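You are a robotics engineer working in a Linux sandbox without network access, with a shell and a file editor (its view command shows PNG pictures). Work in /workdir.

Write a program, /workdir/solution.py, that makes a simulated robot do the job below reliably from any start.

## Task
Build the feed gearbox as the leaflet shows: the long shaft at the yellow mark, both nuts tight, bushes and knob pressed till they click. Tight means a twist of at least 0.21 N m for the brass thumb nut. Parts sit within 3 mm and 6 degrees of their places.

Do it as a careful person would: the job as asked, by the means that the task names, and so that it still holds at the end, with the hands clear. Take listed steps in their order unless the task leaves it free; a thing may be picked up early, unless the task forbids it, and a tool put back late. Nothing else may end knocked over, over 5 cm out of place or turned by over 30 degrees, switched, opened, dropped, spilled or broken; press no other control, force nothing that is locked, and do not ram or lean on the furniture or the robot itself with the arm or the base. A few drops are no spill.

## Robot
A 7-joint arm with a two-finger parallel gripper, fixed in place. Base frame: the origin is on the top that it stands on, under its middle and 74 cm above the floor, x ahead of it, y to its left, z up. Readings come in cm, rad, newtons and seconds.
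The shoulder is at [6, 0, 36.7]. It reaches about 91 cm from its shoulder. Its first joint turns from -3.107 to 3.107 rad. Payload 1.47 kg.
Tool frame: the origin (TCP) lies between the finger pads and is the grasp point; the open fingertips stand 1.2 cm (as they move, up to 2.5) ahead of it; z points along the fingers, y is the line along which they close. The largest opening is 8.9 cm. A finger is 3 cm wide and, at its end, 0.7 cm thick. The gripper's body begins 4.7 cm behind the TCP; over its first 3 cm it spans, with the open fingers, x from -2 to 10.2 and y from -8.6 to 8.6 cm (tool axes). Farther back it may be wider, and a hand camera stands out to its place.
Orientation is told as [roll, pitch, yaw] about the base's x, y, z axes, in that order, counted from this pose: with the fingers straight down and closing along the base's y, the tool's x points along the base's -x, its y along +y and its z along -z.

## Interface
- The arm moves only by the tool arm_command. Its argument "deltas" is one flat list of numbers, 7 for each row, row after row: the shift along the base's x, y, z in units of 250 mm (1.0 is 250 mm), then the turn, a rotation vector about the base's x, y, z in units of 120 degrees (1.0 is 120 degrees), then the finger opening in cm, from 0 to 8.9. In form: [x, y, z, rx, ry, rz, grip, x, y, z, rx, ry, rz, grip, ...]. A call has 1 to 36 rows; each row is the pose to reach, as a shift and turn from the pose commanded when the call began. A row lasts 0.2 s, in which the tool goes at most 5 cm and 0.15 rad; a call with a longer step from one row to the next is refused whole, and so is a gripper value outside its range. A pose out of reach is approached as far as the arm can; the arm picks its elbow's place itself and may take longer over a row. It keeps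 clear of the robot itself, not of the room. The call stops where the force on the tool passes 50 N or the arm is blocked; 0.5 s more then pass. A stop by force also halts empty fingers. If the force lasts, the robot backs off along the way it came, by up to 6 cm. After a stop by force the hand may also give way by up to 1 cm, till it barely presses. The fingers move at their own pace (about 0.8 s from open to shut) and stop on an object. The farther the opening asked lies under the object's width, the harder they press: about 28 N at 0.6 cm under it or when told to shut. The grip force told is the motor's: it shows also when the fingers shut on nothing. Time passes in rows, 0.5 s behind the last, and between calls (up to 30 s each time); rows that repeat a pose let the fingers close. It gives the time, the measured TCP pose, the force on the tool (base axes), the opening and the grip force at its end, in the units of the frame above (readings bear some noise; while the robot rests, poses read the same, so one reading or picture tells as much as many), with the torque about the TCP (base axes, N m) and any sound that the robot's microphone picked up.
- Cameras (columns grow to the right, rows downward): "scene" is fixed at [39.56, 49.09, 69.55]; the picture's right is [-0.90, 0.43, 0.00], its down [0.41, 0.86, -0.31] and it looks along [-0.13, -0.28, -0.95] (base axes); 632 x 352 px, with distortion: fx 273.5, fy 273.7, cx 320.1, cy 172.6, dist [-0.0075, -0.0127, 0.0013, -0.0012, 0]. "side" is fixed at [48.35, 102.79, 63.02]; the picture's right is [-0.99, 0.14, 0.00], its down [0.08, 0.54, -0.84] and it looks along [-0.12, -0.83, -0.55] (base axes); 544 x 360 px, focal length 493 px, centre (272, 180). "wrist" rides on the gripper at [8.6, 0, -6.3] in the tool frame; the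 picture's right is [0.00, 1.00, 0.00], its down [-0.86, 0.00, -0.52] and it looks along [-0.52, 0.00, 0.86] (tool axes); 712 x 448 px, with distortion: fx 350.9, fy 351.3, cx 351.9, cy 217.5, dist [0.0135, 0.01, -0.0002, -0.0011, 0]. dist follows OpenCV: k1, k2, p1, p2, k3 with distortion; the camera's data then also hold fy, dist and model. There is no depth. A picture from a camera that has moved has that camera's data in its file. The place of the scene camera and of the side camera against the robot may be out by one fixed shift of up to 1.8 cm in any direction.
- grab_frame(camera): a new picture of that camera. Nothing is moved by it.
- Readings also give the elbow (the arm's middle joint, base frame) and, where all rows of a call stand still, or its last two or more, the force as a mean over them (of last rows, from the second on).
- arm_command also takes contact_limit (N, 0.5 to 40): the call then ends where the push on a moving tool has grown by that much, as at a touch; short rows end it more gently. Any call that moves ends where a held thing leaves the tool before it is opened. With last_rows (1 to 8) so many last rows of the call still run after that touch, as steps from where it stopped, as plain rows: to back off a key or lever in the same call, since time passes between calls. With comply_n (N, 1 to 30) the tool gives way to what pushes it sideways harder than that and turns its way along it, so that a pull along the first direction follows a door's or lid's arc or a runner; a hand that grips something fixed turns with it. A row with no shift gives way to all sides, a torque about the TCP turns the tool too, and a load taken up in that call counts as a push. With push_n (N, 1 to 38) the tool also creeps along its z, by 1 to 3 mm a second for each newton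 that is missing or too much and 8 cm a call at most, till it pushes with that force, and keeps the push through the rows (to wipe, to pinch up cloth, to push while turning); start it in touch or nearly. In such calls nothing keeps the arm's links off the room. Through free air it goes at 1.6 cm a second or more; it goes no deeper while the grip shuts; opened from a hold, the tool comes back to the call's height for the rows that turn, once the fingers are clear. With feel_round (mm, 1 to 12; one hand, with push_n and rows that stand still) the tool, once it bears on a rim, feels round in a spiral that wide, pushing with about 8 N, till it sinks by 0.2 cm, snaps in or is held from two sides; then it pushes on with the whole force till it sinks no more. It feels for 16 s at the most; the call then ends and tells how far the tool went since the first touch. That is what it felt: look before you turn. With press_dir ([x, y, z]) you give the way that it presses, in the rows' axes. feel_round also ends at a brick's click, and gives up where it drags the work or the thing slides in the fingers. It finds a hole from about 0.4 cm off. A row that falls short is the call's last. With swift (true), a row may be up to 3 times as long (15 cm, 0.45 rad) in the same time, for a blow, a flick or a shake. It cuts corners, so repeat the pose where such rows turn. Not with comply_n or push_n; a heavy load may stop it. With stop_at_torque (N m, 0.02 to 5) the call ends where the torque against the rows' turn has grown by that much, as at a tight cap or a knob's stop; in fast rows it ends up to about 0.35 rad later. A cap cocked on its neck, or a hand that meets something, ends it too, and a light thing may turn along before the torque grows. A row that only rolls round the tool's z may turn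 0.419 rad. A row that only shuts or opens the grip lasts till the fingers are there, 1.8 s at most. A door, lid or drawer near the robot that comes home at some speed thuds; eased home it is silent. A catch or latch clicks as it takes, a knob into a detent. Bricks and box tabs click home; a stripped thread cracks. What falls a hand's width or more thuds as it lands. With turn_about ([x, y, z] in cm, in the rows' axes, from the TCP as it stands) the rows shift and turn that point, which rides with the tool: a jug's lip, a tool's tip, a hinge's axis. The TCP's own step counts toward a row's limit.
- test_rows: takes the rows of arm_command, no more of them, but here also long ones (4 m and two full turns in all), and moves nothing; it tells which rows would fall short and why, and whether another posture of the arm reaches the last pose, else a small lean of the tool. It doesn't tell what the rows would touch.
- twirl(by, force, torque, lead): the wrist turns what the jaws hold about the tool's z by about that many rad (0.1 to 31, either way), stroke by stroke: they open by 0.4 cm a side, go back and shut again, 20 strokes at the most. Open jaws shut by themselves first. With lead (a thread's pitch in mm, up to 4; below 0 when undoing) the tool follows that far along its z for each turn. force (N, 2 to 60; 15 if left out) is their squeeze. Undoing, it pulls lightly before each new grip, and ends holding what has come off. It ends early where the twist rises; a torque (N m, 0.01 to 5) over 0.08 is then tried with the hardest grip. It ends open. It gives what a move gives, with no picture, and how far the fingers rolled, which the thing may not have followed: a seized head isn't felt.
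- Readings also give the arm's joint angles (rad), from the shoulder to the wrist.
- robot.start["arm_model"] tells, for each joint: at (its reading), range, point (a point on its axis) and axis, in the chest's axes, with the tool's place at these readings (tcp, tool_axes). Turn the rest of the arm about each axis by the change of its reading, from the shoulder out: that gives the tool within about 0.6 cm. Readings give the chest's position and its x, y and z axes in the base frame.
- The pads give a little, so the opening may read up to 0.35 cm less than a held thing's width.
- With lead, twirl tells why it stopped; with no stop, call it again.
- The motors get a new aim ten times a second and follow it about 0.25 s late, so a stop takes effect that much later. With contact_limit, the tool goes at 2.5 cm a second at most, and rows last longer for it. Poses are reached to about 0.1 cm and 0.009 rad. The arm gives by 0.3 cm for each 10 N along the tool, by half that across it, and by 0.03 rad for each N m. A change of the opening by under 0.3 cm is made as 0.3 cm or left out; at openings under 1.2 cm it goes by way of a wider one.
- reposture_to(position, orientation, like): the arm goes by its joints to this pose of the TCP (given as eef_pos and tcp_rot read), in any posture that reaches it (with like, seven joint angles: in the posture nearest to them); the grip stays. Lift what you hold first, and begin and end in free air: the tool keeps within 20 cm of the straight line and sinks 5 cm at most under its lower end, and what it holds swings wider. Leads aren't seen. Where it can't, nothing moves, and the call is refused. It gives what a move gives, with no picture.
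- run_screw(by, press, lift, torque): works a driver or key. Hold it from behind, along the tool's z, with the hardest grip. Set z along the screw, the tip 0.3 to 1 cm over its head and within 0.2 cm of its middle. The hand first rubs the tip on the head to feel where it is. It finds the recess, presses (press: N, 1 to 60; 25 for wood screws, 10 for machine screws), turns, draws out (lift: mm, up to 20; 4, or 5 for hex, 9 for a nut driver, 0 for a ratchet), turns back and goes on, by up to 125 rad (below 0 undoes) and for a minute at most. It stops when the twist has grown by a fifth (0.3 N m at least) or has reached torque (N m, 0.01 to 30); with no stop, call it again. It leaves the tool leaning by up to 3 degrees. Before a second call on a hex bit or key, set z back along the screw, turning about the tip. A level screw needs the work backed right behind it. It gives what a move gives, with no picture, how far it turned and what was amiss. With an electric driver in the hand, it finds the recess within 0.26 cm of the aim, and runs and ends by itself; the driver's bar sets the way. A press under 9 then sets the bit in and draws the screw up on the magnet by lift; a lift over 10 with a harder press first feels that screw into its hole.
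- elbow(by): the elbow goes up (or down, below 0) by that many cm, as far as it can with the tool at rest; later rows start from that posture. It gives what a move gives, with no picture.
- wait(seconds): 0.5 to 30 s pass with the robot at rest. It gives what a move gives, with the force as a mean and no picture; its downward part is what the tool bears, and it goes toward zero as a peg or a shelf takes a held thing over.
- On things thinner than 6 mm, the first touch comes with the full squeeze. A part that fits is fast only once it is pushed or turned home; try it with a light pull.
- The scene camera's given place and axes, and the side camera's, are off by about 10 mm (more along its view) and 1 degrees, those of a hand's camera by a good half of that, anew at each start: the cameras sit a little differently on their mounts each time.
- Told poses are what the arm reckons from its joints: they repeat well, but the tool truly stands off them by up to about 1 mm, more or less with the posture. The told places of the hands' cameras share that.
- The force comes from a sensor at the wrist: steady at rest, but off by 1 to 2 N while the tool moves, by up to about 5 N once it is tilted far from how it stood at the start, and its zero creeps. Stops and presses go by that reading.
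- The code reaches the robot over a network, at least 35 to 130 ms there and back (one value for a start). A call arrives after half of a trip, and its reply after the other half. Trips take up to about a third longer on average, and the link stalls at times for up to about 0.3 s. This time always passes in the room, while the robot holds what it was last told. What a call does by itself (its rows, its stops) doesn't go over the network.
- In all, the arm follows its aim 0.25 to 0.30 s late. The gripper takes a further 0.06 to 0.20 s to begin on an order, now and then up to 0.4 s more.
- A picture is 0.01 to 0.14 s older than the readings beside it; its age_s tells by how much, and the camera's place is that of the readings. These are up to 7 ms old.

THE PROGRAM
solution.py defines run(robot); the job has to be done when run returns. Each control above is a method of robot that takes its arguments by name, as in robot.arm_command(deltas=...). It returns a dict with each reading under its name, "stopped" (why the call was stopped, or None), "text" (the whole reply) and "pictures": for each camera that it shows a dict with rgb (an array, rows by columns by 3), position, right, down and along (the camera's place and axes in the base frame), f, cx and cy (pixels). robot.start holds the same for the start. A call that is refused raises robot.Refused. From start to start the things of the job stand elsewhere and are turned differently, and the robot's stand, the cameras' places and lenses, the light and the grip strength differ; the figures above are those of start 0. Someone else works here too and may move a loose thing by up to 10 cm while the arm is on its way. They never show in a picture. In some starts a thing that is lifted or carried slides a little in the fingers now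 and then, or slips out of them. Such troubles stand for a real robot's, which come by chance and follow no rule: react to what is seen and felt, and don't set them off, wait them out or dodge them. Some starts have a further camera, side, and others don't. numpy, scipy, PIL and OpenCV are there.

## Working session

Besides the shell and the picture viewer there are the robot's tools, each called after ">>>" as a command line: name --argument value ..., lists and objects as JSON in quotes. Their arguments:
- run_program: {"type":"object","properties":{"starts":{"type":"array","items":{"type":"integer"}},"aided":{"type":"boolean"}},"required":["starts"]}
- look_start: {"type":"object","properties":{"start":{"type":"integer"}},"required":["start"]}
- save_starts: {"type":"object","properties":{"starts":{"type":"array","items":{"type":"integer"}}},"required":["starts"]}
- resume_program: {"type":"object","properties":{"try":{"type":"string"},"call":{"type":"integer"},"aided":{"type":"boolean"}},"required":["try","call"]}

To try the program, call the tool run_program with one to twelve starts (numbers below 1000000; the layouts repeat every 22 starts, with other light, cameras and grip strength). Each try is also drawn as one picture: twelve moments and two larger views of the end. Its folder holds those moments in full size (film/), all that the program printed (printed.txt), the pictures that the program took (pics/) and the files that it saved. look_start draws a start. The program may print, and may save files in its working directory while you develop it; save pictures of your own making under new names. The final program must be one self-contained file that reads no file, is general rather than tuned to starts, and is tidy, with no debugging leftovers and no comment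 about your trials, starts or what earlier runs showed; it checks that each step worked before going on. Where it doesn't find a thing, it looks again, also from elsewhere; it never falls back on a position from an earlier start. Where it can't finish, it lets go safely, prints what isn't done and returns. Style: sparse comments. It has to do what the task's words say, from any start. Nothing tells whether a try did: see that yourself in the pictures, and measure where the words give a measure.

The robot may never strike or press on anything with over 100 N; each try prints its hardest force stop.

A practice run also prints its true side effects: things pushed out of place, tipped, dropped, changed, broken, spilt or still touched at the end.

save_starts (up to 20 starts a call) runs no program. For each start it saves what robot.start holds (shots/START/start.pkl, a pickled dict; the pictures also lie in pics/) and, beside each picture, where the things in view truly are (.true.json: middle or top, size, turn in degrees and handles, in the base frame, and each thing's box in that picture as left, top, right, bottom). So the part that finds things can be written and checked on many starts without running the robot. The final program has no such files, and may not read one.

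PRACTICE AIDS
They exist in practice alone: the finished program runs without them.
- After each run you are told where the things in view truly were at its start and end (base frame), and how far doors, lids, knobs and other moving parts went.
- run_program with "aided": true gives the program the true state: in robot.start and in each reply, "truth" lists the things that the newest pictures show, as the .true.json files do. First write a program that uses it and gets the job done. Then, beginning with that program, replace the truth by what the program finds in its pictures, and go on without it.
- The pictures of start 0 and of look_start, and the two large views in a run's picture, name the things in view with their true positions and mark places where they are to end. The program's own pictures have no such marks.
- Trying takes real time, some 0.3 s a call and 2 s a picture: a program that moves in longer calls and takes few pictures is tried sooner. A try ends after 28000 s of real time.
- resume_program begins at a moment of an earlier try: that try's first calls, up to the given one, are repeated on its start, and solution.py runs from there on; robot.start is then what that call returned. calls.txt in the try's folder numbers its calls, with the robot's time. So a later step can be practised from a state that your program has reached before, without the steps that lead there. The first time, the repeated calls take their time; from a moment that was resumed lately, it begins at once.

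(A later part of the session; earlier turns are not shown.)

```bash
cd /workdir; ls runs | tail -20; awk '/==== step 0 /,/==== step 3 /' runs/026_start76/log.txt | cut -c1-190 | head -150
```

```text
022_start23
022_start25
022_start26
022_start28
022_start40
022_start41
023_start52
023_start54
023_start55
023_start56
023_start57
023_start59
024_start54
025_start57
026_start70
026_start72
026_start73
026_start74
026_start76
026_start77
==== step 0 bush after call 41 wall 23:37:57
#42 repo  t75 p[41.28, 34.07, 15.67] yaw-135.9 F[0.6, 0.1, -0.6] Tz0.03 w0.0 q0.8 0.3 -0.0 2.6 -0.1 -0.2 0.0 
#43 arm_  t76 p[41.28, 34.1, 15.7] yaw-136.0 F[0.7, 0.0, -0.5] Tz0.03 w0.0 q 
#44 look 13
   locate bush [0.055, 0.0, 0.0] 0.00 0.82
   plan 1.44
   grasp bush [43.94, 36.66, 4.14] -140.00 0.00 3.50 0.67 2.40
#45 repo  t79 p[43.95, 36.64, 16.56] yaw-140.0 F[0.1, 0.1, -0.1] Tz0.0 w0.0 q0.7 0.4 0.0 2.0 -0.0 0.7 0.1 
#46 arm_  t80 p[43.94, 36.65, 16.66] yaw-140.0 F[0.1, 0.2, -0.3] Tz0.0 w3.48 q 
#47 arm_ {'contact_limit': 6} t86 p[43.92, 36.66, 6.01] yaw-140.0 F[-0.2, 0.1, 0.1] Tz0.0 w3.48 q 
#48 arm_  t87 p[43.91, 36.66, 6.02] yaw-140.0 F[-0.2, 0.1, 0.2] Tz0.01 w3.48 q 
#49 look 14
   locate bush [0.055, 0.02, 0.0] 0.00 0.64
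#50 arm_  t88 p[44.01, 36.65, 6.0] yaw-140.0 F[-0.1, -0.1, 0.1] Tz0.0 w3.48 q 
#51 arm_ {'contact_limit': 4} t90 p[44.0, 36.68, 4.15] yaw-140.0 F[0.3, 0.0, 0.2] Tz0.0 w3.48 q 
#52 arm_  t91 p[44.0, 36.68, 4.14] yaw-140.0 F[0.1, 0.0, 0.1] Tz0.0 w2.4 q 
#53 arm_ {'contact_limit': 14} t93 p[44.04, 36.67, 5.98] yaw-140.0 F[0.0, 0.2, -0.6] Tz-0.01 w2.4 q 
#54 arm_  t95 p[43.99, 36.73, 16.66] yaw-140.0 F[-0.1, 0.0, -0.5] Tz-0.01 w2.4 q 
#55 repo  t96 p[42.65, 25.14, 16.63] yaw-149.7 F[0.1, 0.1, -0.4] Tz0.0 w2.4 q0.6 0.2 -0.0 2.3 0.0 0.6 0.1 
#56 arm_  t97 p[42.67, 25.16, 16.62] yaw-149.7 F[-0.1, 0.1, -0.4] Tz0.0 w2.4 q 
#57 look 15
   hold 0.00 0.00 0.00 0.57
   aside -0.07
#58 arm_ {'contact_limit': 8} t102 p[42.74, 25.13, 7.46] yaw-150.2 F[0.2, 0.2, -0.2] Tz0.0 w2.4 q 
#59 arm_ {'contact_limit': 3} t104 p[42.79, 25.11, 6.26] yaw-150.2 F[0.6, -0.1, -0.5] Tz0.0 w2.4 q stopped in row 8: TOUCH
#60 arm_ {'contact_limit': 6} t106 p[42.81, 25.12, 6.06] yaw-150.2 F[2.0, 0.7, -0.9] Tz0.0 w2.4 q stopped in row 4: TOUCH
#61 arm_ {'contact_limit': 6} t107 p[42.85, 25.13, 5.88] yaw-150.2 F[4.5, 1.5, -3.5] Tz0.0 w2.4 q stopped in row 4: TOUCH
#62 arm_ {'contact_limit': 6} t108 p[42.87, 25.13, 5.74] yaw-149.8 F[4.8, 2.1, -4.8] Tz0.0 w2.4 q stopped in row 4: TOUCH
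#63 arm_ {'contact_limit': 6} t110 p[42.88, 25.14, 5.52] yaw-149.7 F[5.3, 2.5, -5.3] Tz0.0 w2.4 q stopped in row 4: TOUCH
#64 arm_ {'contact_limit': 6} t111 p[42.88, 25.16, 5.22] yaw-150.2 F[3.2, 0.7, 2.0] Tz0.01 w2.4 q 
   sink 1.05 1.08 [4.16, -0.07]
#65 arm_  t114 p[42.89, 25.16, 5.23] yaw-150.2 F[-0.1, 0.2, 0.3] Tz0.01 w3.12 q 
#66 arm_  t115 p[42.71, 25.1, 6.58] yaw-150.2 F[0.0, 0.2, -0.1] Tz-0.01 w3.12 q 
#67 arm_  t116 p[42.72, 25.11, 15.29] yaw-150.2 F[0.0, 0.1, -0.2] Tz-0.01 w3.12 q 
#68 arm_  t118 p[42.72, 25.11, 15.27] yaw-150.2 F[0.1, 0.3, -0.2] Tz-0.01 w0.0 q 
#69 repo  t119 p[42.7, 25.17, 15.01] yaw-135.1 F[0.1, 0.0, 0.0] Tz-0.01 w0.0 q0.6 0.2 0.0 2.3 -0.0 0.6 -0.2 
#70 arm_ {'contact_limit': 8} t123 p[42.69, 25.18, 7.01] yaw-135.1 F[0.0, 0.0, -0.1] Tz-0.01 w0.0 q 
#71 arm_ {'contact_limit': 3} t126 p[42.68, 25.16, 5.85] yaw-135.1 F[0.1, 0.1, 0.3] Tz-0.01 w0.0 q stopped in row 10: TOUCH
   touch 0.06
#72 arm_ {'push_n': 15} t128 p[42.72, 25.19, 5.82] yaw-135.1 F[-4.9, -3.2, 14.9] Tz-0.01 w0.0 q 
#73 arm_ {'push_n': 25} t129 p[42.74, 25.21, 5.73] yaw-135.0 F[-8.0, -5.4, 24.6] Tz0.02 w0.0 q heard: snap
   pressed -0.06 True
#74 arm_  t130 p[42.63, 25.13, 6.28] yaw-135.1 F[0.1, 0.3, -0.1] Tz-0.01 w0.0 q 
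#75 arm_  t132 p[42.68, 25.19, 14.05] yaw-135.1 F[0.4, 0.3, 0.1] Tz-0.02 w0.0 q 
==== step 1 bush after call 75 wall 23:39:27
#76 repo  t134 p[50.69, 37.27, 15.66] yaw-140.4 F[0.7, -0.1, -0.6] Tz0.03 w0.0 q0.7 0.4 0.0 2.2 -0.1 -0.0 0.0 
#77 arm_  t134 p[50.69, 37.26, 15.71] yaw-140.4 F[0.5, -0.1, -0.4] Tz0.02 w0.0 q 
#78 look 16
   locate bush [0.055, -0.045, 0.0] 0.00 0.81
   plan 1.42
   grasp bush [53.47, 39.53, 4.14] -140.00 0.00 3.50 0.67 2.40
#79 repo  t138 p[53.5, 39.56, 16.64] yaw-140.1 F[0.3, 0.3, 0.2] Tz-0.01 w0.0 q0.7 0.7 0.0 1.6 -0.0 0.9 0.0 
#80 arm_  t140 p[53.48, 39.53, 16.6] yaw-140.1 F[0.2, 0.2, 0.0] Tz-0.01 w3.48 q 
#81 arm_ {'contact_limit': 6} t144 p[53.45, 39.5, 5.98] yaw-140.1 F[0.0, 0.1, 0.0] Tz-0.01 w3.48 q 
#82 arm_  t146 p[53.45, 39.49, 6.0] yaw-140.1 F[0.1, 0.0, 0.1] Tz-0.01 w3.48 q 
#83 look 17
   locate bush [0.08, 0.06, 0.0] 0.00 0.65
#84 arm_  t147 p[53.54, 39.63, 6.0] yaw-140.1 F[0.0, 0.2, 0.0] Tz0.0 w3.48 q 
#85 arm_ {'contact_limit': 4} t148 p[53.56, 39.64, 4.15] yaw-140.1 F[0.1, 0.4, 0.2] Tz-0.01 w3.48 q 
#86 arm_  t150 p[53.56, 39.63, 4.14] yaw-140.1 F[0.0, 0.2, 0.4] Tz-0.01 w2.4 q 
#87 arm_ {'contact_limit': 14} t152 p[53.53, 39.59, 6.0] yaw-140.1 F[0.2, 0.2, -0.3] Tz-0.01 w2.4 q 
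#88 arm_  t154 p[53.55, 39.59, 16.67] yaw-140.1 F[0.2, 0.0, -0.2] Tz-0.01 w2.4 q 
#89 repo  t156 p[39.86, 22.26, 16.66] yaw-149.8 F[0.1, 0.3, -0.2] Tz-0.01 w2.4 q0.6 0.1 -0.0 2.5 0.0 0.6 0.0 
#90 arm_  t156 p[39.89, 22.3, 16.65] yaw-149.7 F[0.1, 0.2, -0.2] Tz-0.01 w2.4 q 
#91 look 18
   hold 0.00 0.00 0.00 0.53
   aside -0.07
#92 arm_ {'contact_limit': 8} t161 p[39.9, 22.3, 7.46] yaw-150.2 F[0.0, -0.1, -0.3] Tz-0.01 w2.4 q 
#93 arm_ {'contact_limit': 3} t163 p[39.93, 22.32, 6.69] yaw-150.2 F[0.2, -0.1, 0.0] Tz-0.01 w2.4 q stopped in row 6: TOUCH
#94 arm_ {'contact_limit': 6} t164 p[39.98, 22.33, 6.67] yaw-150.2 F[-0.2, -0.2, 0.1] Tz-0.01 w2.4 q stopped in row 3: TOUCH
   sink 1.05 2.53 [0.087, -0.014]
#95 arm_ {'contact_limit': 6} t166 p[39.91, 22.34, 6.9] yaw-149.7 F[0.3, 0.2, -0.4] Tz-0.01 w2.4 q 
#96 arm_ {'contact_limit': 6} t167 p[40.06, 22.34, 6.87] yaw-149.7 F[0.1, 0.0, -0.4] Tz-0.01 w2.4 q 
#97 arm_ {'contact_limit': 3} t168 p[40.11, 22.35, 6.62] yaw-149.7 F[0.3, -0.2, -0.1] Tz0.0 w2.4 q stopped in row 6: TOUCH
#98 arm_ {'contact_limit': 6} t170 p[40.13, 22.36, 6.61] yaw-149.7 F[0.1, 0.0, 0.3] Tz0.0 w2.4 q stopped in row 5: TOUCH
   sink 1.05 2.47 [0.189, -0.08]
#99 arm_ {'contact_limit': 6} t171 p[40.09, 22.32, 6.81] yaw-150.2 F[0.1, 0.0, -0.4] Tz-0.01 w2.4 q 
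#100 arm_ {'contact_limit': 6} t172 p[39.88, 22.32, 6.8] yaw-150.2 F[0.1, 0.0, -0.5] Tz0.0 w2.4 q 
#101 arm_ {'contact_limit': 3} t174 p[39.8, 22.3, 6.71] yaw-150.2 F[0.3, 0.0, 0.1] Tz-0.01 w2.4 q stopped in row 3: TOUCH
#102 arm_ {'contact_limit': 6} t175 p[39.83, 22.29, 6.7] yaw-150.2 F[0.0, -0.2, 0.7] Tz0.0 w2.4 q stopped in row 4: TOUCH
   sink 1.05 2.56 [-0.047, 0.063]
#103 arm_ {'contact_limit': 6} t176 p[39.84, 22.32, 6.85] yaw-150.2 F[0.0, 0.0, -0.5] Tz-0.01 w2.4 q 
#104 arm_ {'contact_limit': 6} t178 p[40.07, 22.26, 6.83] yaw-150.2 F[0.0, 0.1, -0.3] Tz0.0 w2.4 q 
#105 arm_ {'contact_limit': 3} t179 p[40.17, 22.34, 6.61] yaw-150.2 F[-0.1, 0.5, 0.0] Tz-0.01 w2.4 q stopped in row 6: TOUCH
#106 arm_ {'contact_limit': 6} t181 p[40.14, 22.33, 6.61] yaw-150.2 F[-0.2, 0.3, 0.6] Tz0.0 w2.4 q stopped in row 4: TOUCH
   sink 1.05 2.47 [0.155, -0.137]
#107 arm_ {'contact_limit': 6} t182 p[40.12, 22.29, 6.81] yaw-149.7 F[0.1, 0.1, -0.3] Tz-0.01 w2.4 q 
#108 arm_ {'contact_limit': 6} t183 p[39.99, 22.39, 6.79] yaw-149.7 F[0.1, -0.1, -0.3] Tz-0.01 w2.4 q 
#109 arm_ {'contact_limit': 3} t185 p[40.03, 22.45, 6.68] yaw-149.7 F[0.2, 0.1, 0.3] Tz0.0 w2.4 q stopped in row 5: TOUCH
#110 arm_ {'contact_limit': 6} t186 p[39.98, 22.41, 6.69] yaw-149.7 F[-0.3, -0.4, 0.6] Tz0.01 w2.4 q stopped in row 5: TOUCH
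   sink 1.05 2.55 [0.143, 0.042]
#111 arm_ {'contact_limit': 6} t188 p[39.99, 22.43, 6.85] yaw-150.2 F[0.0, -0.2, -0.7] Tz-0.01 w2.4 q 
#112 arm_ {'contact_limit': 6} t189 p[39.95, 22.19, 6.83] yaw-150.2 F[-0.2, 0.0, -0.7] Tz-0.01 w2.4 q 
#113 arm_ {'contact_limit': 3} t190 p[39.98, 22.22, 6.67] yaw-150.2 F[0.1, 0.1, 0.1] Tz0.0 w2.4 q stopped in row 5: TOUCH
#114 arm_ {'contact_limit': 6} t192 p[39.96, 22.27, 6.64] yaw-150.2 F[0.1, -0.3, 0.8] Tz0.0 w2.4 q stopped in row 5: TOUCH
   sink 1.05 2.50 [0.039, -0.045]
#115 arm_ {'contact_limit': 6} t193 p[39.91, 22.25, 6.76] yaw-149.9 F[-0.1, 0.0, -0.5] Tz0.0 w2.4 q 
#116 arm_ {'contact_limit': 6} t194 p[39.91, 22.35, 6.85] yaw-149.9 F[0.1, -0.2, -0.6] Tz0.0 w2.4 q 
#117 arm_ {'contact_limit': 3} t195 p[39.89, 22.33, 6.64] yaw-149.9 F[0.2, -0.2, -0.1] Tz-0.01 w2.4 q stopped in row 4: TOUCH
#118 arm_ {'contact_limit': 6} t197 p[39.94, 22.32, 6.66] yaw-149.9 F[0.0, -0.3, 0.1] Tz0.0 w2.4 q stopped in row 5: TOUCH
   sink 1.05 2.52 [0.022, 0.023]
#119 arm_ {'contact_limit': 6} t198 p[39.81, 22.3, 6.83] yaw-149.9 F[0.2, -0.1, -0.4] Tz-0.01 w2.4 q 
#120 arm_ {'contact_limit': 6} t199 p[40.13, 22.46, 6.88] yaw-149.9 F[0.1, 0.1, -0.7] Tz-0.01 w2.4 q 
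#121 arm_ {'contact_limit': 3} t201 p[40.23, 22.51, 6.58] yaw-149.9 F[0.2, -0.5, 0.0] Tz0.0 w2.4 q stopped in row 5: TOUCH
#122 arm_ {'contact_limit': 6} t203 p[40.32, 22.48, 6.5] yaw-150.0 F[1.6, -0.7, 0.5] Tz0.0 w2.4 q stopped in row 5: TOUCH
   sink 1.05 2.36 [0.439, -0.159]
#123 arm_ {'contact_limit': 6} t204 p[40.19, 22.5, 6.66] yaw-149.9 F[0.0, 0.1, -0.6] Tz-0.01 w2.4 q 
#124 arm_ {'contact_limit': 6} t206 p[39.58, 22.23, 6.72] yaw-150.0 F[0.7, -0.1, 0.6] Tz0.0 w2.4 q 
#125 arm_ {'contact_limit': 3} t207 p[39.56, 22.22, 6.72] yaw-149.9 F[0.3, -0.4, 0.7] Tz0.0 w2.4 q stopped in row 3: TOUCH
#126 arm_ {'contact_limit': 6} t208 p[39.59, 22.22, 6.71] yaw-149.9 F[-0.1, -0.1, 0.5] Tz0.0 w2.4 q stopped in row 4: TOUCH
   sink 1.05 2.57 [-0.293, 0.199]
#127 arm_ {'contact_limit': 6} t210 p[39.62, 22.24, 6.92] yaw-150.0 F[0.1, 0.1, -0.6] Tz-0.01 w2.4 q 
#128 arm_ {'contact_limit': 6} t211 p[40.29, 22.26, 6.93] yaw-150.4 F[-0.3, 0.0, -0.4] Tz-0.01 w2.4 q 
#129 arm_ {'contact_limit': 3} t213 p[40.29, 22.28, 6.63] yaw-150.4 F[0.1, 0.6, -0.2] Tz-0.01 w2.4 q stopped in row 5: TOUCH
#130 arm_ {'contact_limit': 6} t214 p[40.33, 22.42, 6.52] yaw-150.4 F[-0.6, 2.3, 0.7] Tz-0.01 w2.4 q stopped in row 4: TOUCH
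#131 arm_ {'contact_limit': 6} t216 p[40.34, 22.41, 6.53] yaw-150.2 F[0.5, 1.9, 1.2] Tz0.0 w2.4 q stopped in row 6: TOUCH
   sink 1.05 2.39 [0.401, -0.204]
#132 arm_ {'contact_limit': 6} t217 p[40.29, 22.29, 6.68] yaw-149.8 F[0.1, 0.1, -0.6] Tz-0.01 w2.4 q 
#133 arm_ {'contact_limit': 6} t218 p[40.07, 22.47, 6.66] yaw-149.8 F[0.1, 0.2, -0.5] Tz-0.01 w2.4 q 
#134 arm_ {'contact_limit': 3} t220 p[40.09, 22.47, 6.64] yaw-149.7 F[0.2, -0.4, 0.3] Tz-0.01 w2.4 q stopped in row 4: TOUCH
#135 arm_ {'contact_limit': 6} t221 p[40.09, 22.47, 6.64] yaw-149.7 F[0.1, -0.6, 0.5] Tz0.0 w2.4 q stopped in row 5: TOUCH
   sink 1.05 2.50 [0.234, -0.007]
#136 arm_ {'contact_limit': 6} t222 p[40.07, 22.51, 6.79] yaw-150.2 F[0.0, -0.1, -0.6] Tz-0.01 w2.4 q 
#137 arm_ {'contact_limit': 6} t224 p[39.83, 22.07, 6.78] yaw-150.2 F[-0.1, 0.1, -0.4] Tz-0.01 w2.4 q 
#138 arm_ {'contact_limit': 3} t225 p[39.88, 22.12, 6.66] yaw-150.2 F[0.2, 0.5, 0.0] Tz-0.01 w2.4 q stopped in row 5: TOUCH
#139 arm_ {'contact_limit': 6} t227 p[39.85, 22.13, 6.66] yaw-150.2 F[0.0, 0.1, 0.2] Tz-0.02 w2.4 q stopped in row 5: TOUCH
   sink 1.05 2.52 [-0.156, -0.053]
#140 arm_ {'contact_limit': 6} t228 p[39.84, 22.13, 6.83] yaw-150.2 F[-0.1, 0.1, -0.4] Tz-0.01 w2.4 q 
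#141 arm_ {'contact_limit': 6} t229 p[39.7, 22.33, 6.89] yaw-150.3 F[0.0, -0.1, -0.6] Tz-0.01 w2.4 q 
#142 arm_ {'contact_limit': 3} t231 p[39.7, 22.34, 6.71] yaw-150.3 F[-0.1, 0.1, 0.1] Tz-0.01 w2.4 q stopped in row 4: TOUCH
#143 arm_ {'contact_limit': 6} t232 p[39.73, 22.33, 6.7] yaw-150.2 F[-0.2, -0.3, 0.4] Tz-0.01 w2.4 q stopped in row 5: TOUCH
   sink 1.05 2.56 [-0.098, 0.178]
   TROUBLE the bush does not go into its place
#144 arm_ {'contact_limit': 15} t237 p[39.68, 22.31, 16.66] yaw-150.2 F[-0.1, 0.0, -0.8] Tz-0.01 w2.4 q 
#145 repo  t239 p[44.87, 39.89, 16.63] yaw-134.2 F[0.0, 0.1, -0.6] Tz-0.01 w2.4 q0.8 0.5 0.0 1.9 -0.0 0.8 0.0 
#146 arm_ {'contact_limit': 8} t246 p[44.9, 40.01, 5.18] yaw-134.2 F[0.1, 0.0, -0.8] Tz-0.01 w2.4 q 
#147 arm_ {'contact_limit': 3} t248 p[44.85, 39.96, 4.19] yaw-134.2 F[-0.2, 0.2, 0.1] Tz0.0 w2.4 q stopped in row 7: TOUCH
   sink 0.00 0.05 [15.97, 9.02]
   parked bush 0.00 0.11
#148 arm_  t249 p[44.85, 39.96, 4.19] yaw-134.2 F[-0.2, 0.1, 0.0] Tz0.0 w3.08 q 
#149 arm_  t250 p[44.92, 40.0, 5.63] yaw-134.2 F[0.0, 0.2, 0.0] Tz-0.01 w3.12 q 
#150 arm_  t252 p[44.87, 40.05, 15.01] yaw-134.2 F[-0.3, -0.1, 0.0] Tz-0.01 w3.12 q 
#151 arm_  t254 p[44.89, 39.92, 14.99] yaw-134.2 F[0.0, 0.0, -0.1] Tz-0.01 w0.0 q 
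#152 repo  t256 p[41.21, 36.29, 14.02] yaw-134.2 F[0.5, 0.0, -1.2] Tz0.02 w0.0 q0.8 0.4 -0.0 2.6 -0.0 -0.4 0.0 
#153 arm_  t257 p[41.23, 36.31, 14.02] yaw-134.2 F[0.5, 0.0, -1.1] Tz0.02 w0.0 q 
#154 look 19
#155 repo  t259 p[42.84, 42.71, 14.63] yaw-53.9 F[0.0, -0.4, -0.5] Tz-0.01 w0.0 q0.8 0.5 0.0 1.8 -0.0 0.8 -1.3 
#156 arm_  t260 p[42.84, 42.7, 14.62] yaw-54.0 F[0.2, -0.3, -0.3] Tz0.0 w0.0 q 
#157 look 20
#158 repo  t263 p[47.79, 43.07, 14.31] yaw-134.2 F[-0.1, -0.3, -0.2] Tz0.0 w0.0 q0.8 0.7 0.0 1.6 -0.0 0.9 0.0 
```

```bash
cd /workdir; cat src/c_parts.py
```

```text
@dataclass(eq=False)
class Kind:
    """A part as rings (radius, from, to) stacked on its axis, or as a bar (half length, half width, height)."""
    name: str
    colour: int
    rings: tuple = ()
    bore: float = 0.0
    teeth: int = 0
    bar: tuple = ()
    holes: tuple = ()
    pegs: tuple = ()

    @property
    def height(self):
        return self.bar[2] if self.bar else max(ring[2] for ring in self.rings)

    @property
    def widest(self):
        return max(self.rings)

    @property
    def middle(self):
        return UP * self.height / 2

    @property
    def radius(self):
        """Of the sphere round the part."""
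        return math.hypot(self.bar[0] if self.bar else self.widest[0], self.height / 2)

    @property
    def reversible(self):
        return bool(self.bar or self.teeth) or len(self.rings) == 1

    def solids(self, pose):
        if self.bar:
            return [solid(pose, *self.bar[:2], 0, 0, self.height)] + [
                solid(pose @ upright(x, 0), 0, 0, radius, 0, top) for x in self.pegs for radius, top in PEG]
        return [solid(pose, 0, 0, radius, low, high) for radius, low, high in self.rings]

    @cached_property
    def hull(self):
        return np.vstack([corners(shape, 0) for shape in self.solids(ORIGIN)])

    @cached_property
    def body(self):
        """Points well inside the part."""
        points = np.random.default_rng(0).uniform(self.hull.min(0), self.hull.max(0), (1500, 3))
        return points[self.depth(points) > 0.12]

    def depth(self, points):
        inside = -np.min([distance(points, shape) for shape in self.solids(ORIGIN)], 0)
        return np.minimum(inside, norm(points[..., :2]) - self.bore) if self.bore else inside

    def bottom(self, pose):
        return pose(self.hull)[:, 2].min()

    def laid(self, pose, axis):
        """The pose turned about the part's middle till its axis is this one."""
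        R = turned_to(pose.R, axis)
        return Pose(pose(self.middle) - R @ self.middle, R)

    @cached_property
    def outline(self):
        """Edge points and their tangents."""
        loops = []
        if self.bar:
            x, y, z = self.bar
            corner = 1.2 if self.colour == BLUE else 0.1
            a = np.linspace(0, PI / 2, 5)
            loops.append(np.vstack([(np.c_[np.cos(a), np.sin(a), 0 * a] * corner) @ yawed(i * PI / 2).T
                                    + [u * (x - corner), v * (y - corner), z]
                                    for i, (u, v) in enumerate([(1, 1), (-1, 1), (-1, -1), (1, -1)])]))
            loops += [circle(16) * radius + [at, 0, z] for at, radius in self.holes]
        elif self.teeth:
            tip, _, top = self.widest
            flank = np.array([(tip - 0.55, 0.14, top), (tip - 0.3, 0.16, top), (tip, 0.06, top)])
            tooth = np.vstack([flank * [1, -1, 1], flank[::-1]])
            loops.append(np.vstack([tooth @ yawed(2 * PI * i / self.teeth).T for i in range(self.teeth)]))
            loops.append(circle(24) * 1.1 + [0, 0, self.height])
            loops += [circle(6) @ yawed(PI / 6).T * self.bore / math.cos(PI / 6) + [0, 0, self.height - 0.1]]
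        else:
            loops += [circle(40) * radius + [0, 0, z] for radius, low, high in self.rings for z in (low, high)]
            loops += [circle(24) * self.bore + [0, 0, z] for z in (0, self.height) if self.bore]
        points, tangents = [], []
        for loop in loops:
            for a, b in zip(loop, np.roll(loop, -1, 0)):
                count = max(1, round(norm(b - a) / (0.35 if self.bar else 0.18)))
                points += [a + (b - a) * (i + 0.5) / count for i in range(count)]
                tangents += [(b - a) / norm(b - a)] * count
        return np.array(points), np.array(tangents)

    def edges(self, pose, view):
        """The edge points that the view shows, and their tangents, in the part's axes."""
        (points, tangents), eye = self.outline, pose.local(view.camera.p)
        if self.bar or self.teeth:
            points = points if eye[2] > 0 else points * [1, 1, -1] + 2 * self.middle
        else:
            for radius, low, high in self.rings:
                spread = math.acos(min(1, radius / max(norm(eye[:2]), 1e-6)))
                for a in math.atan2(eye[1], eye[0]) + np.array([-spread, spread]) if spread > 0.8 else []:
                    side = [(radius * math.cos(a), radius * math.sin(a), z) for z in np.arange(low + 0.1, high, 0.18)]
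                    points, tangents = np.vstack([points, side]), np.vstack([tangents, [UP] * len(side)])
            rays = (eye - points) / norm(eye - points)[:, None]
            path = points[:, None] + rays[:, None] * np.arange(0.1, 4, 0.1)[:, None]
            far, z = norm(path[..., :2]), path[..., 2]
            hidden = np.any([(far < radius - 0.02) & (z > low + 0.01) & (z < high - 0.01)
                             for radius, low, high in self.rings], axis=(0, 2))
            points, tangents = points[~hidden], tangents[~hidden]
        seen = view.sees(pose(points))
        return points[seen], tangents[seen]


BUSH = Kind('bush', COPPER, ((0.76, 0, 1.67), (1.19, 1.67, 2.27)), 0.51)
WASHER = Kind('washer', COPPER, ((1.2, 0.04, 0.4),), 0.52)
SPACER = Kind('spacer', BRASS, ((1.0, 0.03, 1.58),), 0.68)
NUT = Kind('thumb nut', BRASS, ((0.8, 0, 0.48), (1.38, 0.48, 1.48)), 0.44)
KNOB = Kind('knob', RED, ((1.04, 0, 1.45), (1.48, 1.45, 2.58)))
SMALL_GEAR = Kind('small gear', DARK, ((1.72, 0.2, 1.4), (1.1, 0, 1.6)), 0.58, 12)
LARGE_GEAR = Kind('large gear', GREY, ((2.7, 0.2, 1.4), (1.1, 0, 1.6)), 0.58, 20)
SHORT_SHAFT = Kind('short shaft', GREY, ((0.48, 0.08, 2.28), (0.59, 2.28, 5.32), (0.39, 5.32, 6.55), (0.24, 6.55, 6.9)))
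LONG_SHAFT = Kind('long shaft', GREY, ((0.48, 0.08, 2.28), (0.59, 2.28, 5.32), (0.39, 5.32, 8.65), (0.24, 8.65, 9.0)))
BRIDGE = Kind('bridge', BLUE, bar=(9.97, 1.48, 0.97), holes=((A, 0.48), (B, 0.48), (C, 0.48), (8.5, 0.44), (-8.5, 0.44)))
RACK = Kind('shaft rack', WOOD, bar=(7.14, 1.8, 2.2))
STRIP = Kind('washer strip', WOOD, bar=(8.3, 2.8, 0.9), pegs=(-5.5, 0, 5.5))
PEG = ((0.85, 1.9), (0.38, 2.5))
SHAFTS = (SHORT_SHAFT, LONG_SHAFT)
SHAFT_LEANS = np.array([0, 10, 20, 30, 42, 55, 68, 79, 90, 101, 113]) * DEG
SOCKETS = {RACK: ((0, 0.6, LONG_SHAFT), (-4.8, 0.6, SHORT_SHAFT), (4.8, 0.6, SHORT_SHAFT)),
           STRIP: tuple((x, 1.9, WASHER) for x in STRIP.pegs)}


def edge_score(kind, poses, views):
    """How well the pictures' edges bear the part out at each of some nearby poses, from 0 to 1."""
    middle = poses[len(poses) // 2]
    places, turns = np.array([pose.p for pose in poses]), np.array([pose.R.T for pose in poses])
    total, count = np.zeros(len(poses)), 0
    for view in views:
        points, tangents = kind.edges(middle, view)
        if len(points):
            pixels = view.project(points @ turns + places[:, None])
            along = view.project((points + 0.02 * tangents) @ turns + places[:, None]) - pixels
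            along /= np.maximum(norm(along), 1e-9)[..., None]
            du, dv = (view.sample(slope, pixels) for slope in view.slopes)
            across = norm(du * along[..., 1:] - dv * along[..., :1]) - norm(du * along[..., :1] + dv * along[..., 1:])
            total += (np.maximum(across, 0) / (abs(across) + 0.35)).sum(1)
            count += len(points)
    return total / max(count, len(kind.outline[0]) / 4)


def fit(kind, pose, views, moves):
    """Searches the moves (shift, turn about the part's middle, first step as a share) for the best edges."""
    moves = [(np.asarray(shift, float), np.asarray(turn, float), share) for shift, turn, share in moves]
    shifts, turns = (np.array([move[i] for move in moves]) for i in (0, 1))
    steps, middle = np.array([move[2] for move in moves]), kind.middle
    axes = [np.linspace(-1, 1, 2 * round(1 / step) + 1) for step in steps]
    for _ in range(5):
        grid = np.stack(np.meshgrid(*axes, indexing='ij'), -1).reshape(-1, len(moves))
        poses = [Pose(pose(middle) + shift - R @ middle, R)
                 for shift, R in zip(grid @ shifts, rot(grid @ turns) @ pose.R)]
        scores = edge_score(kind, poses, views)
        pose, steps = poses[int(scores.argmax())], steps / 2
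        axes = [np.array([-step, 0, step]) for step in steps]
    return pose, float(scores.max())


def slide(direction, reach, step=0.08):
    return np.asarray(direction) * reach, np.zeros(3), step / reach


def spin(axis, reach, step):
    return np.zeros(3), np.asarray(axis) * reach, step / reach


def fit_standing(kind, pose, views, reach):
    moves = [slide([1, 0, 0], reach), slide([0, 1, 0], reach)]
    if kind.bar:
        moves.append(spin(UP, 2 * DEG, 0.7 * DEG))
    elif kind.teeth:
        moves.append(spin(UP, PI / kind.teeth, PI / kind.teeth / 4))
    return fit(kind, pose, views, moves)


def is_at(kind, pose, view):
    pose, score = fit_standing(kind, pose, [view], 0.16)
    note('is_at', kind.name, score, colour_share(kind, pose, [view]))
    return score + 0.5 * colour_share(kind, pose, [view]) > 0.5


def fit_held(kind, hold, view):
    """Between the pads a part can slide downwards and, where it is held askew, swivel."""
    pivot, down = UP * (fingertip(view.opening) - 0.5), -view.tool.R[2] * [1, 0, 1]
    swivels = np.arange(-24, 25, 3) * DEG if hold.lean > 20 * DEG else [0]

    def moved(slip, swivel):
        R = rot([0, swivel, 0])
        return Pose(pivot + slip * down - R @ pivot, R) @ hold

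    def score(move):
        pose = view.tool @ moved(*move)
        return edge_score(kind, [pose.moved(view.tool.R[:, 1] * y) for y in (-0.04, 0, 0.04)], [view]).max()

    best = max(product(np.arange(0, 2.3 if kind in SHAFTS else 1.3, 0.08), swivels), key=score)
    gain = score(best) - max(score((0, 0)), score((0.08, 0)))
    note('hold', best[0], best[1] / DEG, gain, score(best))
    return moved(*best) if gain > 0.11 else hold


def face_flat(gear, pose, view):
    """The gear's pose turned by whole teeth, so that a flat of its bore faces along x."""
    x, y = np.mgrid[-1:1.01:0.025, -1:1.01:0.025]
    face = view.sample(np.sqrt(view.rgb.mean(2) + 10), view.project(pose(np.dstack([x, y, 0 * x + gear.height]))))
    along_x, along_y = np.gradient(ndimage.gaussian_filter(face, 2))
    slope = (along_x + 1j * along_y)[abs(np.hypot(x, y) - 0.6) < 0.28]
    flat = np.angle((abs(slope) ** 2 * np.exp(6j * np.angle(slope))).sum()) / 6
    turns = np.arange(gear.teeth // 2) * 2 * PI / gear.teeth
    return pose @ upright(0, 0, 0, turns[abs(wrap(turns - flat, PI / 3)).argmin()])


def attitudes(kind):
    """Turns that sample the ways in which a part can come to lie."""
    step = 0.5 / kind.radius
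    if kind.bar:
        leans = [(0, 0), (0, 0.08), (0, -0.08), (0.35, 0), (-0.35, 0), (PI / 2, 0)]
        return [yawed(yaw) @ rot([*lean, 0]) for yaw in np.arange(0, PI, step) for lean in leans]
    top = PI / 2 if kind.reversible else PI
    leans = np.linspace(0, top, 1 + round(top / step)) if kind.radius < 3.4 else SHAFT_LEANS
    return [yawed(yaw) @ rot([0, lean, 0]) for lean in leans
            for yaw in np.linspace(0, 2 * PI, max(1, round(2 * PI * math.sin(lean) / step)), endpoint=False)]


class Matcher:
    """Slides a part's colour and edges over a view, to score many places of its middle at once."""

    def __init__(self, kind, view, spot, places):
        self.kind, self.view, self.middle = kind, view, view.project(spot)
        self.scale = 7 * norm(view.camera.p - spot) / view.focal[0]
        self.half = int(9 * kind.radius) + 4
        self.places = (view.project(places) - self.middle) * self.scale
        spare = int(abs(self.places).max()) + 2
        self.places += spare
        slope = view.slopes[0] + 1j * view.slopes[1]
        edges = (slope ** 2).sum(2) / (norm(abs(slope)) + 0.35) ** 2
        own = view.share_of(kind.colour) + 0.3 * (1 - view.colours.sum(2))
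        image = cv2.GaussianBlur(np.float32(np.dstack([own, edges.real, edges.imag])), (0, 0), 0.6 / self.scale)
        side = np.arange(fft.next_fast_len(2 * (spare + self.half) + 1, real=True)) - spare - self.half
        window = view.sample(image, self.middle + np.dstack(np.meshgrid(side, side)) / self.scale)
        self.shape, self.spectrum = window.shape[:2], fft.rfft2(window.transpose(2, 0, 1))

    def pixels(self, points):
        pixels = (self.view.project(points) - self.middle) * self.scale + self.half + 0.5
        return np.clip(np.int32(pixels), 0, 2 * self.half)

    def scores(self, pose):
        mask = np.zeros((2 * self.half + 1,) * 2, np.float32)
        for shape in self.kind.solids(pose):
            cv2.fillConvexPoly(mask, cv2.convexHull(self.pixels(corners(shape, -0.05))), 1)
        halo, edges = cv2.dilate(mask, None, iterations=2) - mask, np.zeros(mask.shape, complex)
        points, tangents = self.kind.edges(pose, self.view)
        along = (self.view.project(pose(points + 0.02 * tangents)) - self.view.project(pose(points))) @ [1, 1j]
        weight = -2 / (len(points) + 10)
        np.add.at(edges, tuple(self.pixels(pose(points)).T[::-1]), weight * np.exp(2j * np.angle(along)))
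        template = np.float32([mask / mask.sum() - halo / halo.sum(), edges.real, edges.imag])
        match = fft.irfft2((self.spectrum * fft.rfft2(template, self.shape).conj()).sum(0), self.shape)
        return self.view.sample(match, self.places)


def matches(kind, spot, places, turns, views):
    """For each turn, the likeness in each view and the pose at the best place for the part's middle."""
    matchers, found = [Matcher(kind, view, spot, places) for view in views], []
    for R in turns:
        pose = Pose(spot - R @ kind.middle, R)
        sunken = kind.bottom(pose) + places[:, 2] - spot[2] < -0.15
        scores = np.array([matcher.scores(pose) for matcher in matchers]) - 9 * sunken
        best = scores.sum(0).argmax()
        found.append((scores[:, best].copy(), pose.moved(places[best] - spot)))
    return sorted(found, key=lambda entry: -entry[0].sum())


def lattice(reach, step):
    return np.mgrid[-reach:reach + 0.01:step, -reach:reach + 0.01:step, -reach:reach + 0.01:step].reshape(3, -1).T


def colour_share(kind, pose, views):
    """How much of the part's body shows its colour."""
    pixels = [view.project(pose(kind.body)) for view in views]
    own = sum(view.sample(view.share_of(kind.colour), at).sum() for view, at in zip(views, pixels))
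    return own / (sum(view.sample(view.colours, at).sum() for view, at in zip(views, pixels)) + 1)


def recognise(kind, spot, places, views, others):
    """The score and the pose, in any attitude and with its middle near one of the places, that fit the views best."""
    def clash(pose):
        return max((other.encloses(pose(kind.body)).mean() for other in others), default=0)

    found, tried = [(0, None)], []
    for _, pose in matches(kind, spot, places, attitudes(kind), views):
        fresh = all(pose.R[:, 2] @ other.R[:, 2] < 0.9 or norm(pose.p - other.p) > 1.5 for other in tried)
        if len(tried) < 6 and fresh and clash(pose) < 0.25 and colour_share(kind, pose, views) > 0.25:
            tried.append(pose)
            middle, swings = pose(kind.middle), lattice(0.6 / kind.radius, 0.3 / kind.radius)
            turns = pose.R @ rot(swings[abs(swings[:, 0 if kind.bar else 2]) < 0.01])
            likeness, pose = matches(kind, middle, middle + lattice(1.2, 0.12), turns, views)[0]
            pose = refine(kind, pose, views)
            backing = [(edge_score(kind, [pose], [view])[0] + 0.5 * alike) * min(1, view.sees(pose(kind.body)).mean() / 0.75)
                       for view, alike in zip(views, likeness) if not (kind.teeth and view.sees_edge_on(pose))]
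            doubt = 2 * clash(pose) + 2 * max(0, -0.1 - kind.bottom(pose)) + 0.15 * (kind.teeth and pose.lean > 0.9)
            found.append((np.median(backing or 0) * min(1, colour_share(kind, pose, views) / 0.4) - doubt, pose))
    return max(found, key=lambda entry: entry[0])


def refine(kind, pose, views):
    turn = 0.2 / kind.radius
    moves = [slide(axis, 0.12, 0.12) for axis in np.eye(3)] + [spin(axis, turn, turn) for axis in pose.R.T[:2]]
    if kind.teeth:
        pose = fit(kind, pose, views, [spin(pose.R[:, 2], PI / kind.teeth, PI / kind.teeth / 4)])[0]
    if kind.teeth or kind.bar:
        moves.append(spin(pose.R[:, 2], turn / 2, turn / 2))
    return fit(kind, pose, views, moves)[0]


class Plan:
    """The bench from above, as the views' colours at some heights."""
    STEP = 0.125

    def __init__(self, views, pose, half_x, half_y):
        self.views, self.levels = views, {}
        x, y = np.meshgrid(np.arange(-half_x, half_x, self.STEP), np.arange(-half_y, half_y, self.STEP))
        self.points = pose(np.dstack([x, y, 0 * x]))

    def level(self, z):
        if z not in self.levels:
            points = self.points + z * UP
            total = np.zeros(points.shape[:2] + (DARK + 1,), np.float32)
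            for view in self.views:
                weight = (view.camera.p[2] / norm(view.camera.p - points)) ** 8
                total += view.sample(view.colours, view.project(points)) * np.float32(weight[..., None])
            self.levels[z] = total / (total.sum(2, keepdims=True) + 1e-9)
        return self.levels[z]

    def ring(self, image, inner, outer):
        n = int(outer / self.STEP) + 1
        far = np.hypot(*np.mgrid[-n:n + 1, -n:n + 1]) * self.STEP
        kernel = ((far >= inner) & (far <= outer)).astype(np.float32)
        return cv2.filter2D(image, -1, kernel / kernel.sum())

    def round_parts(self, kind):
        radius, _, top = kind.widest
        level = self.level(2.3 if top > 2 else 1.5)
        own = level[..., kind.colour] + level[..., DARK] * (kind.colour == GREY)
        solid = radius - (0.6 if kind.teeth else 0.08)
        score = self.ring(own, kind.bore + 0.08, solid) - self.ring(own, radius + 0.15, radius + 0.5)
        if kind.teeth:
            score -= abs(self.ring(own, radius - 0.4, radius) - 0.55) * 0.7
        elif kind.bore:
            score -= 0.6 * self.ring(own, 0, kind.bore - 0.15)
        score *= np.minimum(self.ring(level[..., MAT], radius + 0.3, radius + 1.2) / 0.25, 1)
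        peaks = (score > 0.25) & (score == ndimage.maximum_filter(score, 17))
        return [(float(value), upright(*point[:2])) for value, point in zip(score[peaks], self.points[peaks])]

    def bars(self, kind):
        x, y, top = kind.bar
        level = self.level(2.3 if top > 2 else 1.0)
        own = level[..., WOOD] + level[..., COPPER] if kind.colour == WOOD else level[..., BLUE]
        own, mat = (cv2.resize(image, None, fx=0.5, fy=0.5, interpolation=cv2.INTER_AREA)
                    for image in (own, level[..., MAT]))
        n = int((x + 1.5) / self.STEP / 2)
        v, u = np.mgrid[-n:n + 1, -n:n + 1] * self.STEP * 2
        best = (0.0, None)
        across = self.points[0, 1] - self.points[0, 0]
        for angle in np.arange(0, PI, 3 * DEG):
            c, s = math.cos(angle), math.sin(angle)
            out = np.maximum(abs(u * c + v * s) - x, abs(v * c - u * s) - y)
            inner, outer = (np.float32(mask) / mask.sum() for mask in (out < 0, (out > 0.2) & (out < 1)))
            score = cv2.filter2D(own, -1, inner - outer) * np.minimum(cv2.filter2D(mat, -1, outer) / 0.3, 1)
            _, value, _, (i, j) = cv2.minMaxLoc(score)
            if value > best[0]:
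                place = self.points[2 * j:2 * j + 2, 2 * i:2 * i + 2].mean((0, 1))
                best = value, upright(*place[:2], 0, angle + math.atan2(across[1], across[0]))
        return [best] if best[0] > 0.45 else []

    def find(self, kind):
        return sorted(self.bars(kind) if kind.bar else self.round_parts(kind), key=lambda found: -found[0])
```

```bash
cd /workdir; awk '/==== step 1 /,/==== step 3 /' runs/026_start76/log.txt | grep -E "====|sink|TROUBLE|grasp|hold|aside|locate|parked|look" | cut -c1-120 | awk '{printf "%s |", $0; if (NR%4==0) print ""}'; echo; cat dev/rel.py; cat dev/show.py
```

```text
==== step 1 bush after call 75 wall 23:39:27 |#78 look 16 |   locate bush [0.055, -0.045, 0.0] 0.00 0.81 |   grasp bush [53.47, 39.53, 4.14] -140.00 0.00 3.50 0.67 2.40 |
#83 look 17 |   locate bush [0.08, 0.06, 0.0] 0.00 0.65 |#91 look 18 |   hold 0.00 0.00 0.00 0.53 |
   aside -0.07 |   sink 1.05 2.53 [0.087, -0.014] |   sink 1.05 2.47 [0.189, -0.08] |   sink 1.05 2.56 [-0.047, 0.063] |
   sink 1.05 2.47 [0.155, -0.137] |   sink 1.05 2.55 [0.143, 0.042] |   sink 1.05 2.50 [0.039, -0.045] |   sink 1.05 2.52 [0.022, 0.023] |
   sink 1.05 2.36 [0.439, -0.159] |   sink 1.05 2.57 [-0.293, 0.199] |   sink 1.05 2.39 [0.401, -0.204] |   sink 1.05 2.50 [0.234, -0.007] |
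   sink 1.05 2.52 [-0.156, -0.053] |   sink 1.05 2.56 [-0.098, 0.178] |   TROUBLE the bush does not go into its place |   sink 0.00 0.05 [15.97, 9.02] |
   parked bush 0.00 0.11 |#154 look 19 |#157 look 20 |#160 look 21 |
#163 look 22 |#167 look 23 |#170 look 24 |#173 look 25 |
#176 look 26 |#179 look 27 |#182 look 28 |#185 look 29 |
#188 look 30 |#191 look 31 |   locate bush [0.01, 0.025, 0.0] 0.00 0.82 |   grasp bush [44.2, 39.51, 4.14] -130.00 0.00 3.50 0.67 2.40 |
#196 look 32 |   locate bush [0.07, 0.055, -0.0] 0.00 0.65 |#204 look 33 |   hold 0.00 0.00 0.00 0.56 |
   aside -0.08 |   sink 1.05 2.52 [0.12, -0.051] |   sink 1.05 2.49 [0.199, -0.083] |   sink 1.05 2.54 [-0.039, -0.029] |
   sink 1.05 2.48 [0.177, -0.109] |   sink 1.05 2.49 [0.223, -0.05] |   sink 1.05 2.53 [0.012, -0.025] |   sink 1.05 2.50 [0.118, -0.004] |
   sink 1.05 2.40 [0.363, -0.124] |   sink 1.05 2.54 [-0.15, 0.058] |   sink 1.05 2.50 [0.289, -0.197] |   sink 1.05 2.49 [0.362, -0.01] |
   sink 1.05 2.56 [-0.143, -0.119] |   sink 1.05 2.59 [-0.045, 0.188] |   TROUBLE the bush does not go into its place |   sink 0.00 0.08 [-0.0, 18.0] |
   parked bush 0.00 0.11 |#266 look 34 |#269 look 35 |#272 look 36 |
#275 look 37 |#279 look 38 |#282 look 39 |#285 look 40 |
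#288 look 41 |#291 look 42 |#294 look 43 |#297 look 44 |
#300 look 45 |#303 look 46 |   locate bush [0.015, 0.05, 0.0] 0.00 0.81 |   grasp bush [26.58, 34.18, 4.14] -120.00 0.00 3.50 0.67 2.40 |
#308 look 47 |   locate bush [0.045, 0.015, -0.0] 0.00 0.64 |#316 look 48 |   hold 0.00 0.00 0.00 0.55 |
   aside -0.08 |   sink 1.05 2.52 [0.142, -0.012] |   sink 1.05 2.47 [0.126, -0.028] |   sink 1.05 2.50 [0.027, -0.007] |
   sink 1.05 2.48 [0.263, -0.089] |   sink 1.05 2.53 [0.154, 0.031] |   sink 1.05 2.47 [0.132, -0.049] |   sink 1.05 2.53 [0.033, 0.024] |
   sink 1.05 2.37 [0.463, -0.115] |   sink 1.05 2.58 [-0.159, 0.206] |   sink 1.05 2.40 [0.341, -0.168] |   sink 1.05 2.40 [0.328, -0.092] |
   sink 1.05 2.51 [-0.054, 0.015] |   sink 1.05 2.57 [-0.075, 0.127] |   TROUBLE the bush does not go into its place |   sink 0.00 0.08 [18.04, 3.02] |
   parked bush 0.00 0.00 |#380 look 49 |#383 look 50 |#386 look 51 |
#389 look 52 |#393 look 53 |#396 look 54 |#399 look 55 |
#402 look 56 |#405 look 57 |#408 look 58 |#411 look 59 |
#414 look 60 |#417 look 61 |   locate bush [0.005, 0.01, 0.0] 0.00 0.82 |   grasp bush [49.61, 36.46, 4.14] -140.00 0.00 3.50 0.67 2.40 |
#422 look 62 |   locate bush [0.05, 0.045, 0.0] 0.00 0.65 |#430 look 63 |   hold 0.00 0.00 0.00 0.57 |
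   aside -0.09 |   sink 1.05 2.50 [0.113, -0.007] |   sink 1.05 1.06 [0.104, -0.036] |==== step 2 bush after call 448 wall 23:52:47 |
#451 look 64 |   locate bush [0.065, 0.035, 0.0] 0.00 0.83 |   grasp bush [75.01, 42.75, 4.18] -150.00 32.00 3.50 0.57 2.40 |#456 look 65 |
   locate bush [0.015, 0.04, 0.0] 0.00 0.73 |   sink 0.00 0.02 [16.06, 9.05] |   parked bush 0.00 31.91 |#471 look 66 |
#474 look 67 |#477 look 68 |#480 look 69 |#483 look 70 |
   locate bush [0.005, 0.02, 0.0] 0.00 0.81 |   grasp bush [44.81, 40.08, 4.14] -130.00 0.00 3.50 0.67 2.40 |#488 look 71 |   locate bush [0.045, 0.035, -0.0] 0.00 0.65 |
#496 look 72 |   hold 0.00 0.00 0.00 0.58 |   aside -0.09 |   sink 1.05 2.56 [-4.0, 0.03] |
   sink 1.05 2.49 [-3.8, -0.09] |   sink 1.05 2.58 [-4.21, 0.15] |   sink 1.05 2.51 [-3.85, -0.11] |   sink 1.05 2.58 [-4.02, 0.14] |
   sink 1.05 2.53 [-4.05, -0.04] |   sink 1.05 2.56 [-4.09, 0.09] |   sink 1.05 2.41 [-3.7, -0.1] |   sink 1.05 2.61 [-4.25, 0.18] |
   sink 1.05 2.49 [-3.84, -0.15] |   sink 1.05 2.54 [-3.8, 0.05] |   sink 1.05 2.53 [-4.18, 0.01] |   sink 1.05 2.56 [-4.19, 0.16] |
   TROUBLE the bush does not go into its place |   sink 0.00 0.10 [0.0, 17.98] |   parked bush 0.00 0.00 |#559 look 73 |
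#562 look 74 |#565 look 75 |#568 look 76 |#572 look 77 |
#575 look 78 |#578 look 79 |#581 look 80 |#585 look 81 |
#588 look 82 |#591 look 83 |#594 look 84 |#597 look 85 |
   locate bush [0.01, 0.04, 0.0] 0.00 0.81 |   grasp bush [26.79, 34.51, 4.14] -120.00 0.00 3.50 0.67 2.40 |#602 look 86 |   locate bush [0.035, 0.02, -0.0] 0.00 0.64 |
#610 look 87 |   hold 0.00 0.00 0.00 0.63 |   aside -0.09 |   sink 1.05 1.12 [-3.91, -0.02] |
==== step 3 long shaft after call 624 wall 23:59:10 |
exec(open('/workdir/dev/lib.py').read())
import re
def housing_shift(view,h):
    x=np.zeros(2)
    for reach in (4,2):
        pts,pix,ac=measure_plate(view,h@upright(*x),reach)
        ok=view.sees(h(pts)); pts,pix,ac=pts[ok],pix[ok],ac[ok]
        r=least_squares(lambda x:((view.project((h@upright(*x))(pts))-pix)*ac).sum(1),x,loss='soft_l1',f_scale=0.3); x=r.x
    return x,len(pts),np.median(abs(r.fun))
for run in sys.argv[1:]:
    M=meta(run); L=open(f'/workdir/runs/{run}/log.txt').read().split('\n')
    c=[l for l in L if 'calibrated' in l][-1]; n=[float(x) for x in re.findall(r'-?\d+\.\d+',c)]; h=upright(n[6],n[7],0,n[9]*DEG)
    print(run)
    for i,m in enumerate(M):
        if m['tag']=='held' and m['kind']=='bush':
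            v=mview(m); pose=Pose(*m['pose'])
            x,cnt,res=housing_shift(v,h)
            p,s=fit_standing(BUSH,pose,[v],0.24); d=(p.p-pose.p)@h.R
            k=next(j for j,l in enumerate(L) if l.endswith(f'look {i}') and l.startswith('#'))
            S=[]
            for l in L[k:]:
                if 'sink 1.05' in l: S.append(l.split('1.05 ')[1])
                if '====' in l or 'TROUBLE' in l: break
            print('  ',i,'housing',x.round(3),cnt,round(res,2),'part',d[:2].round(3),round(s,2),'=>',(x-d[:2]).round(3),'hd',round(wrap(v.tool.yaw-h.yaw)/DEG),'|',len(S),S[:1],S[-1:] if len(S)>1 else '')
exec(open('/workdir/dev/lib.py').read())
M=meta(sys.argv[1]); k=float(sys.argv[2]); ims=[]
for i in map(int,sys.argv[3:]):
    im=np.ascontiguousarray(255*(mview(M[i]).rgb/255)**.7); im=cv2.resize(im,None,fx=k,fy=k,interpolation=cv2.INTER_AREA); cv2.putText(im,str(i),(2,16),0,.6,(255,255,0),2); ims.append(im)
save('show',tile(ims,2 if k>.7 else 3))
```

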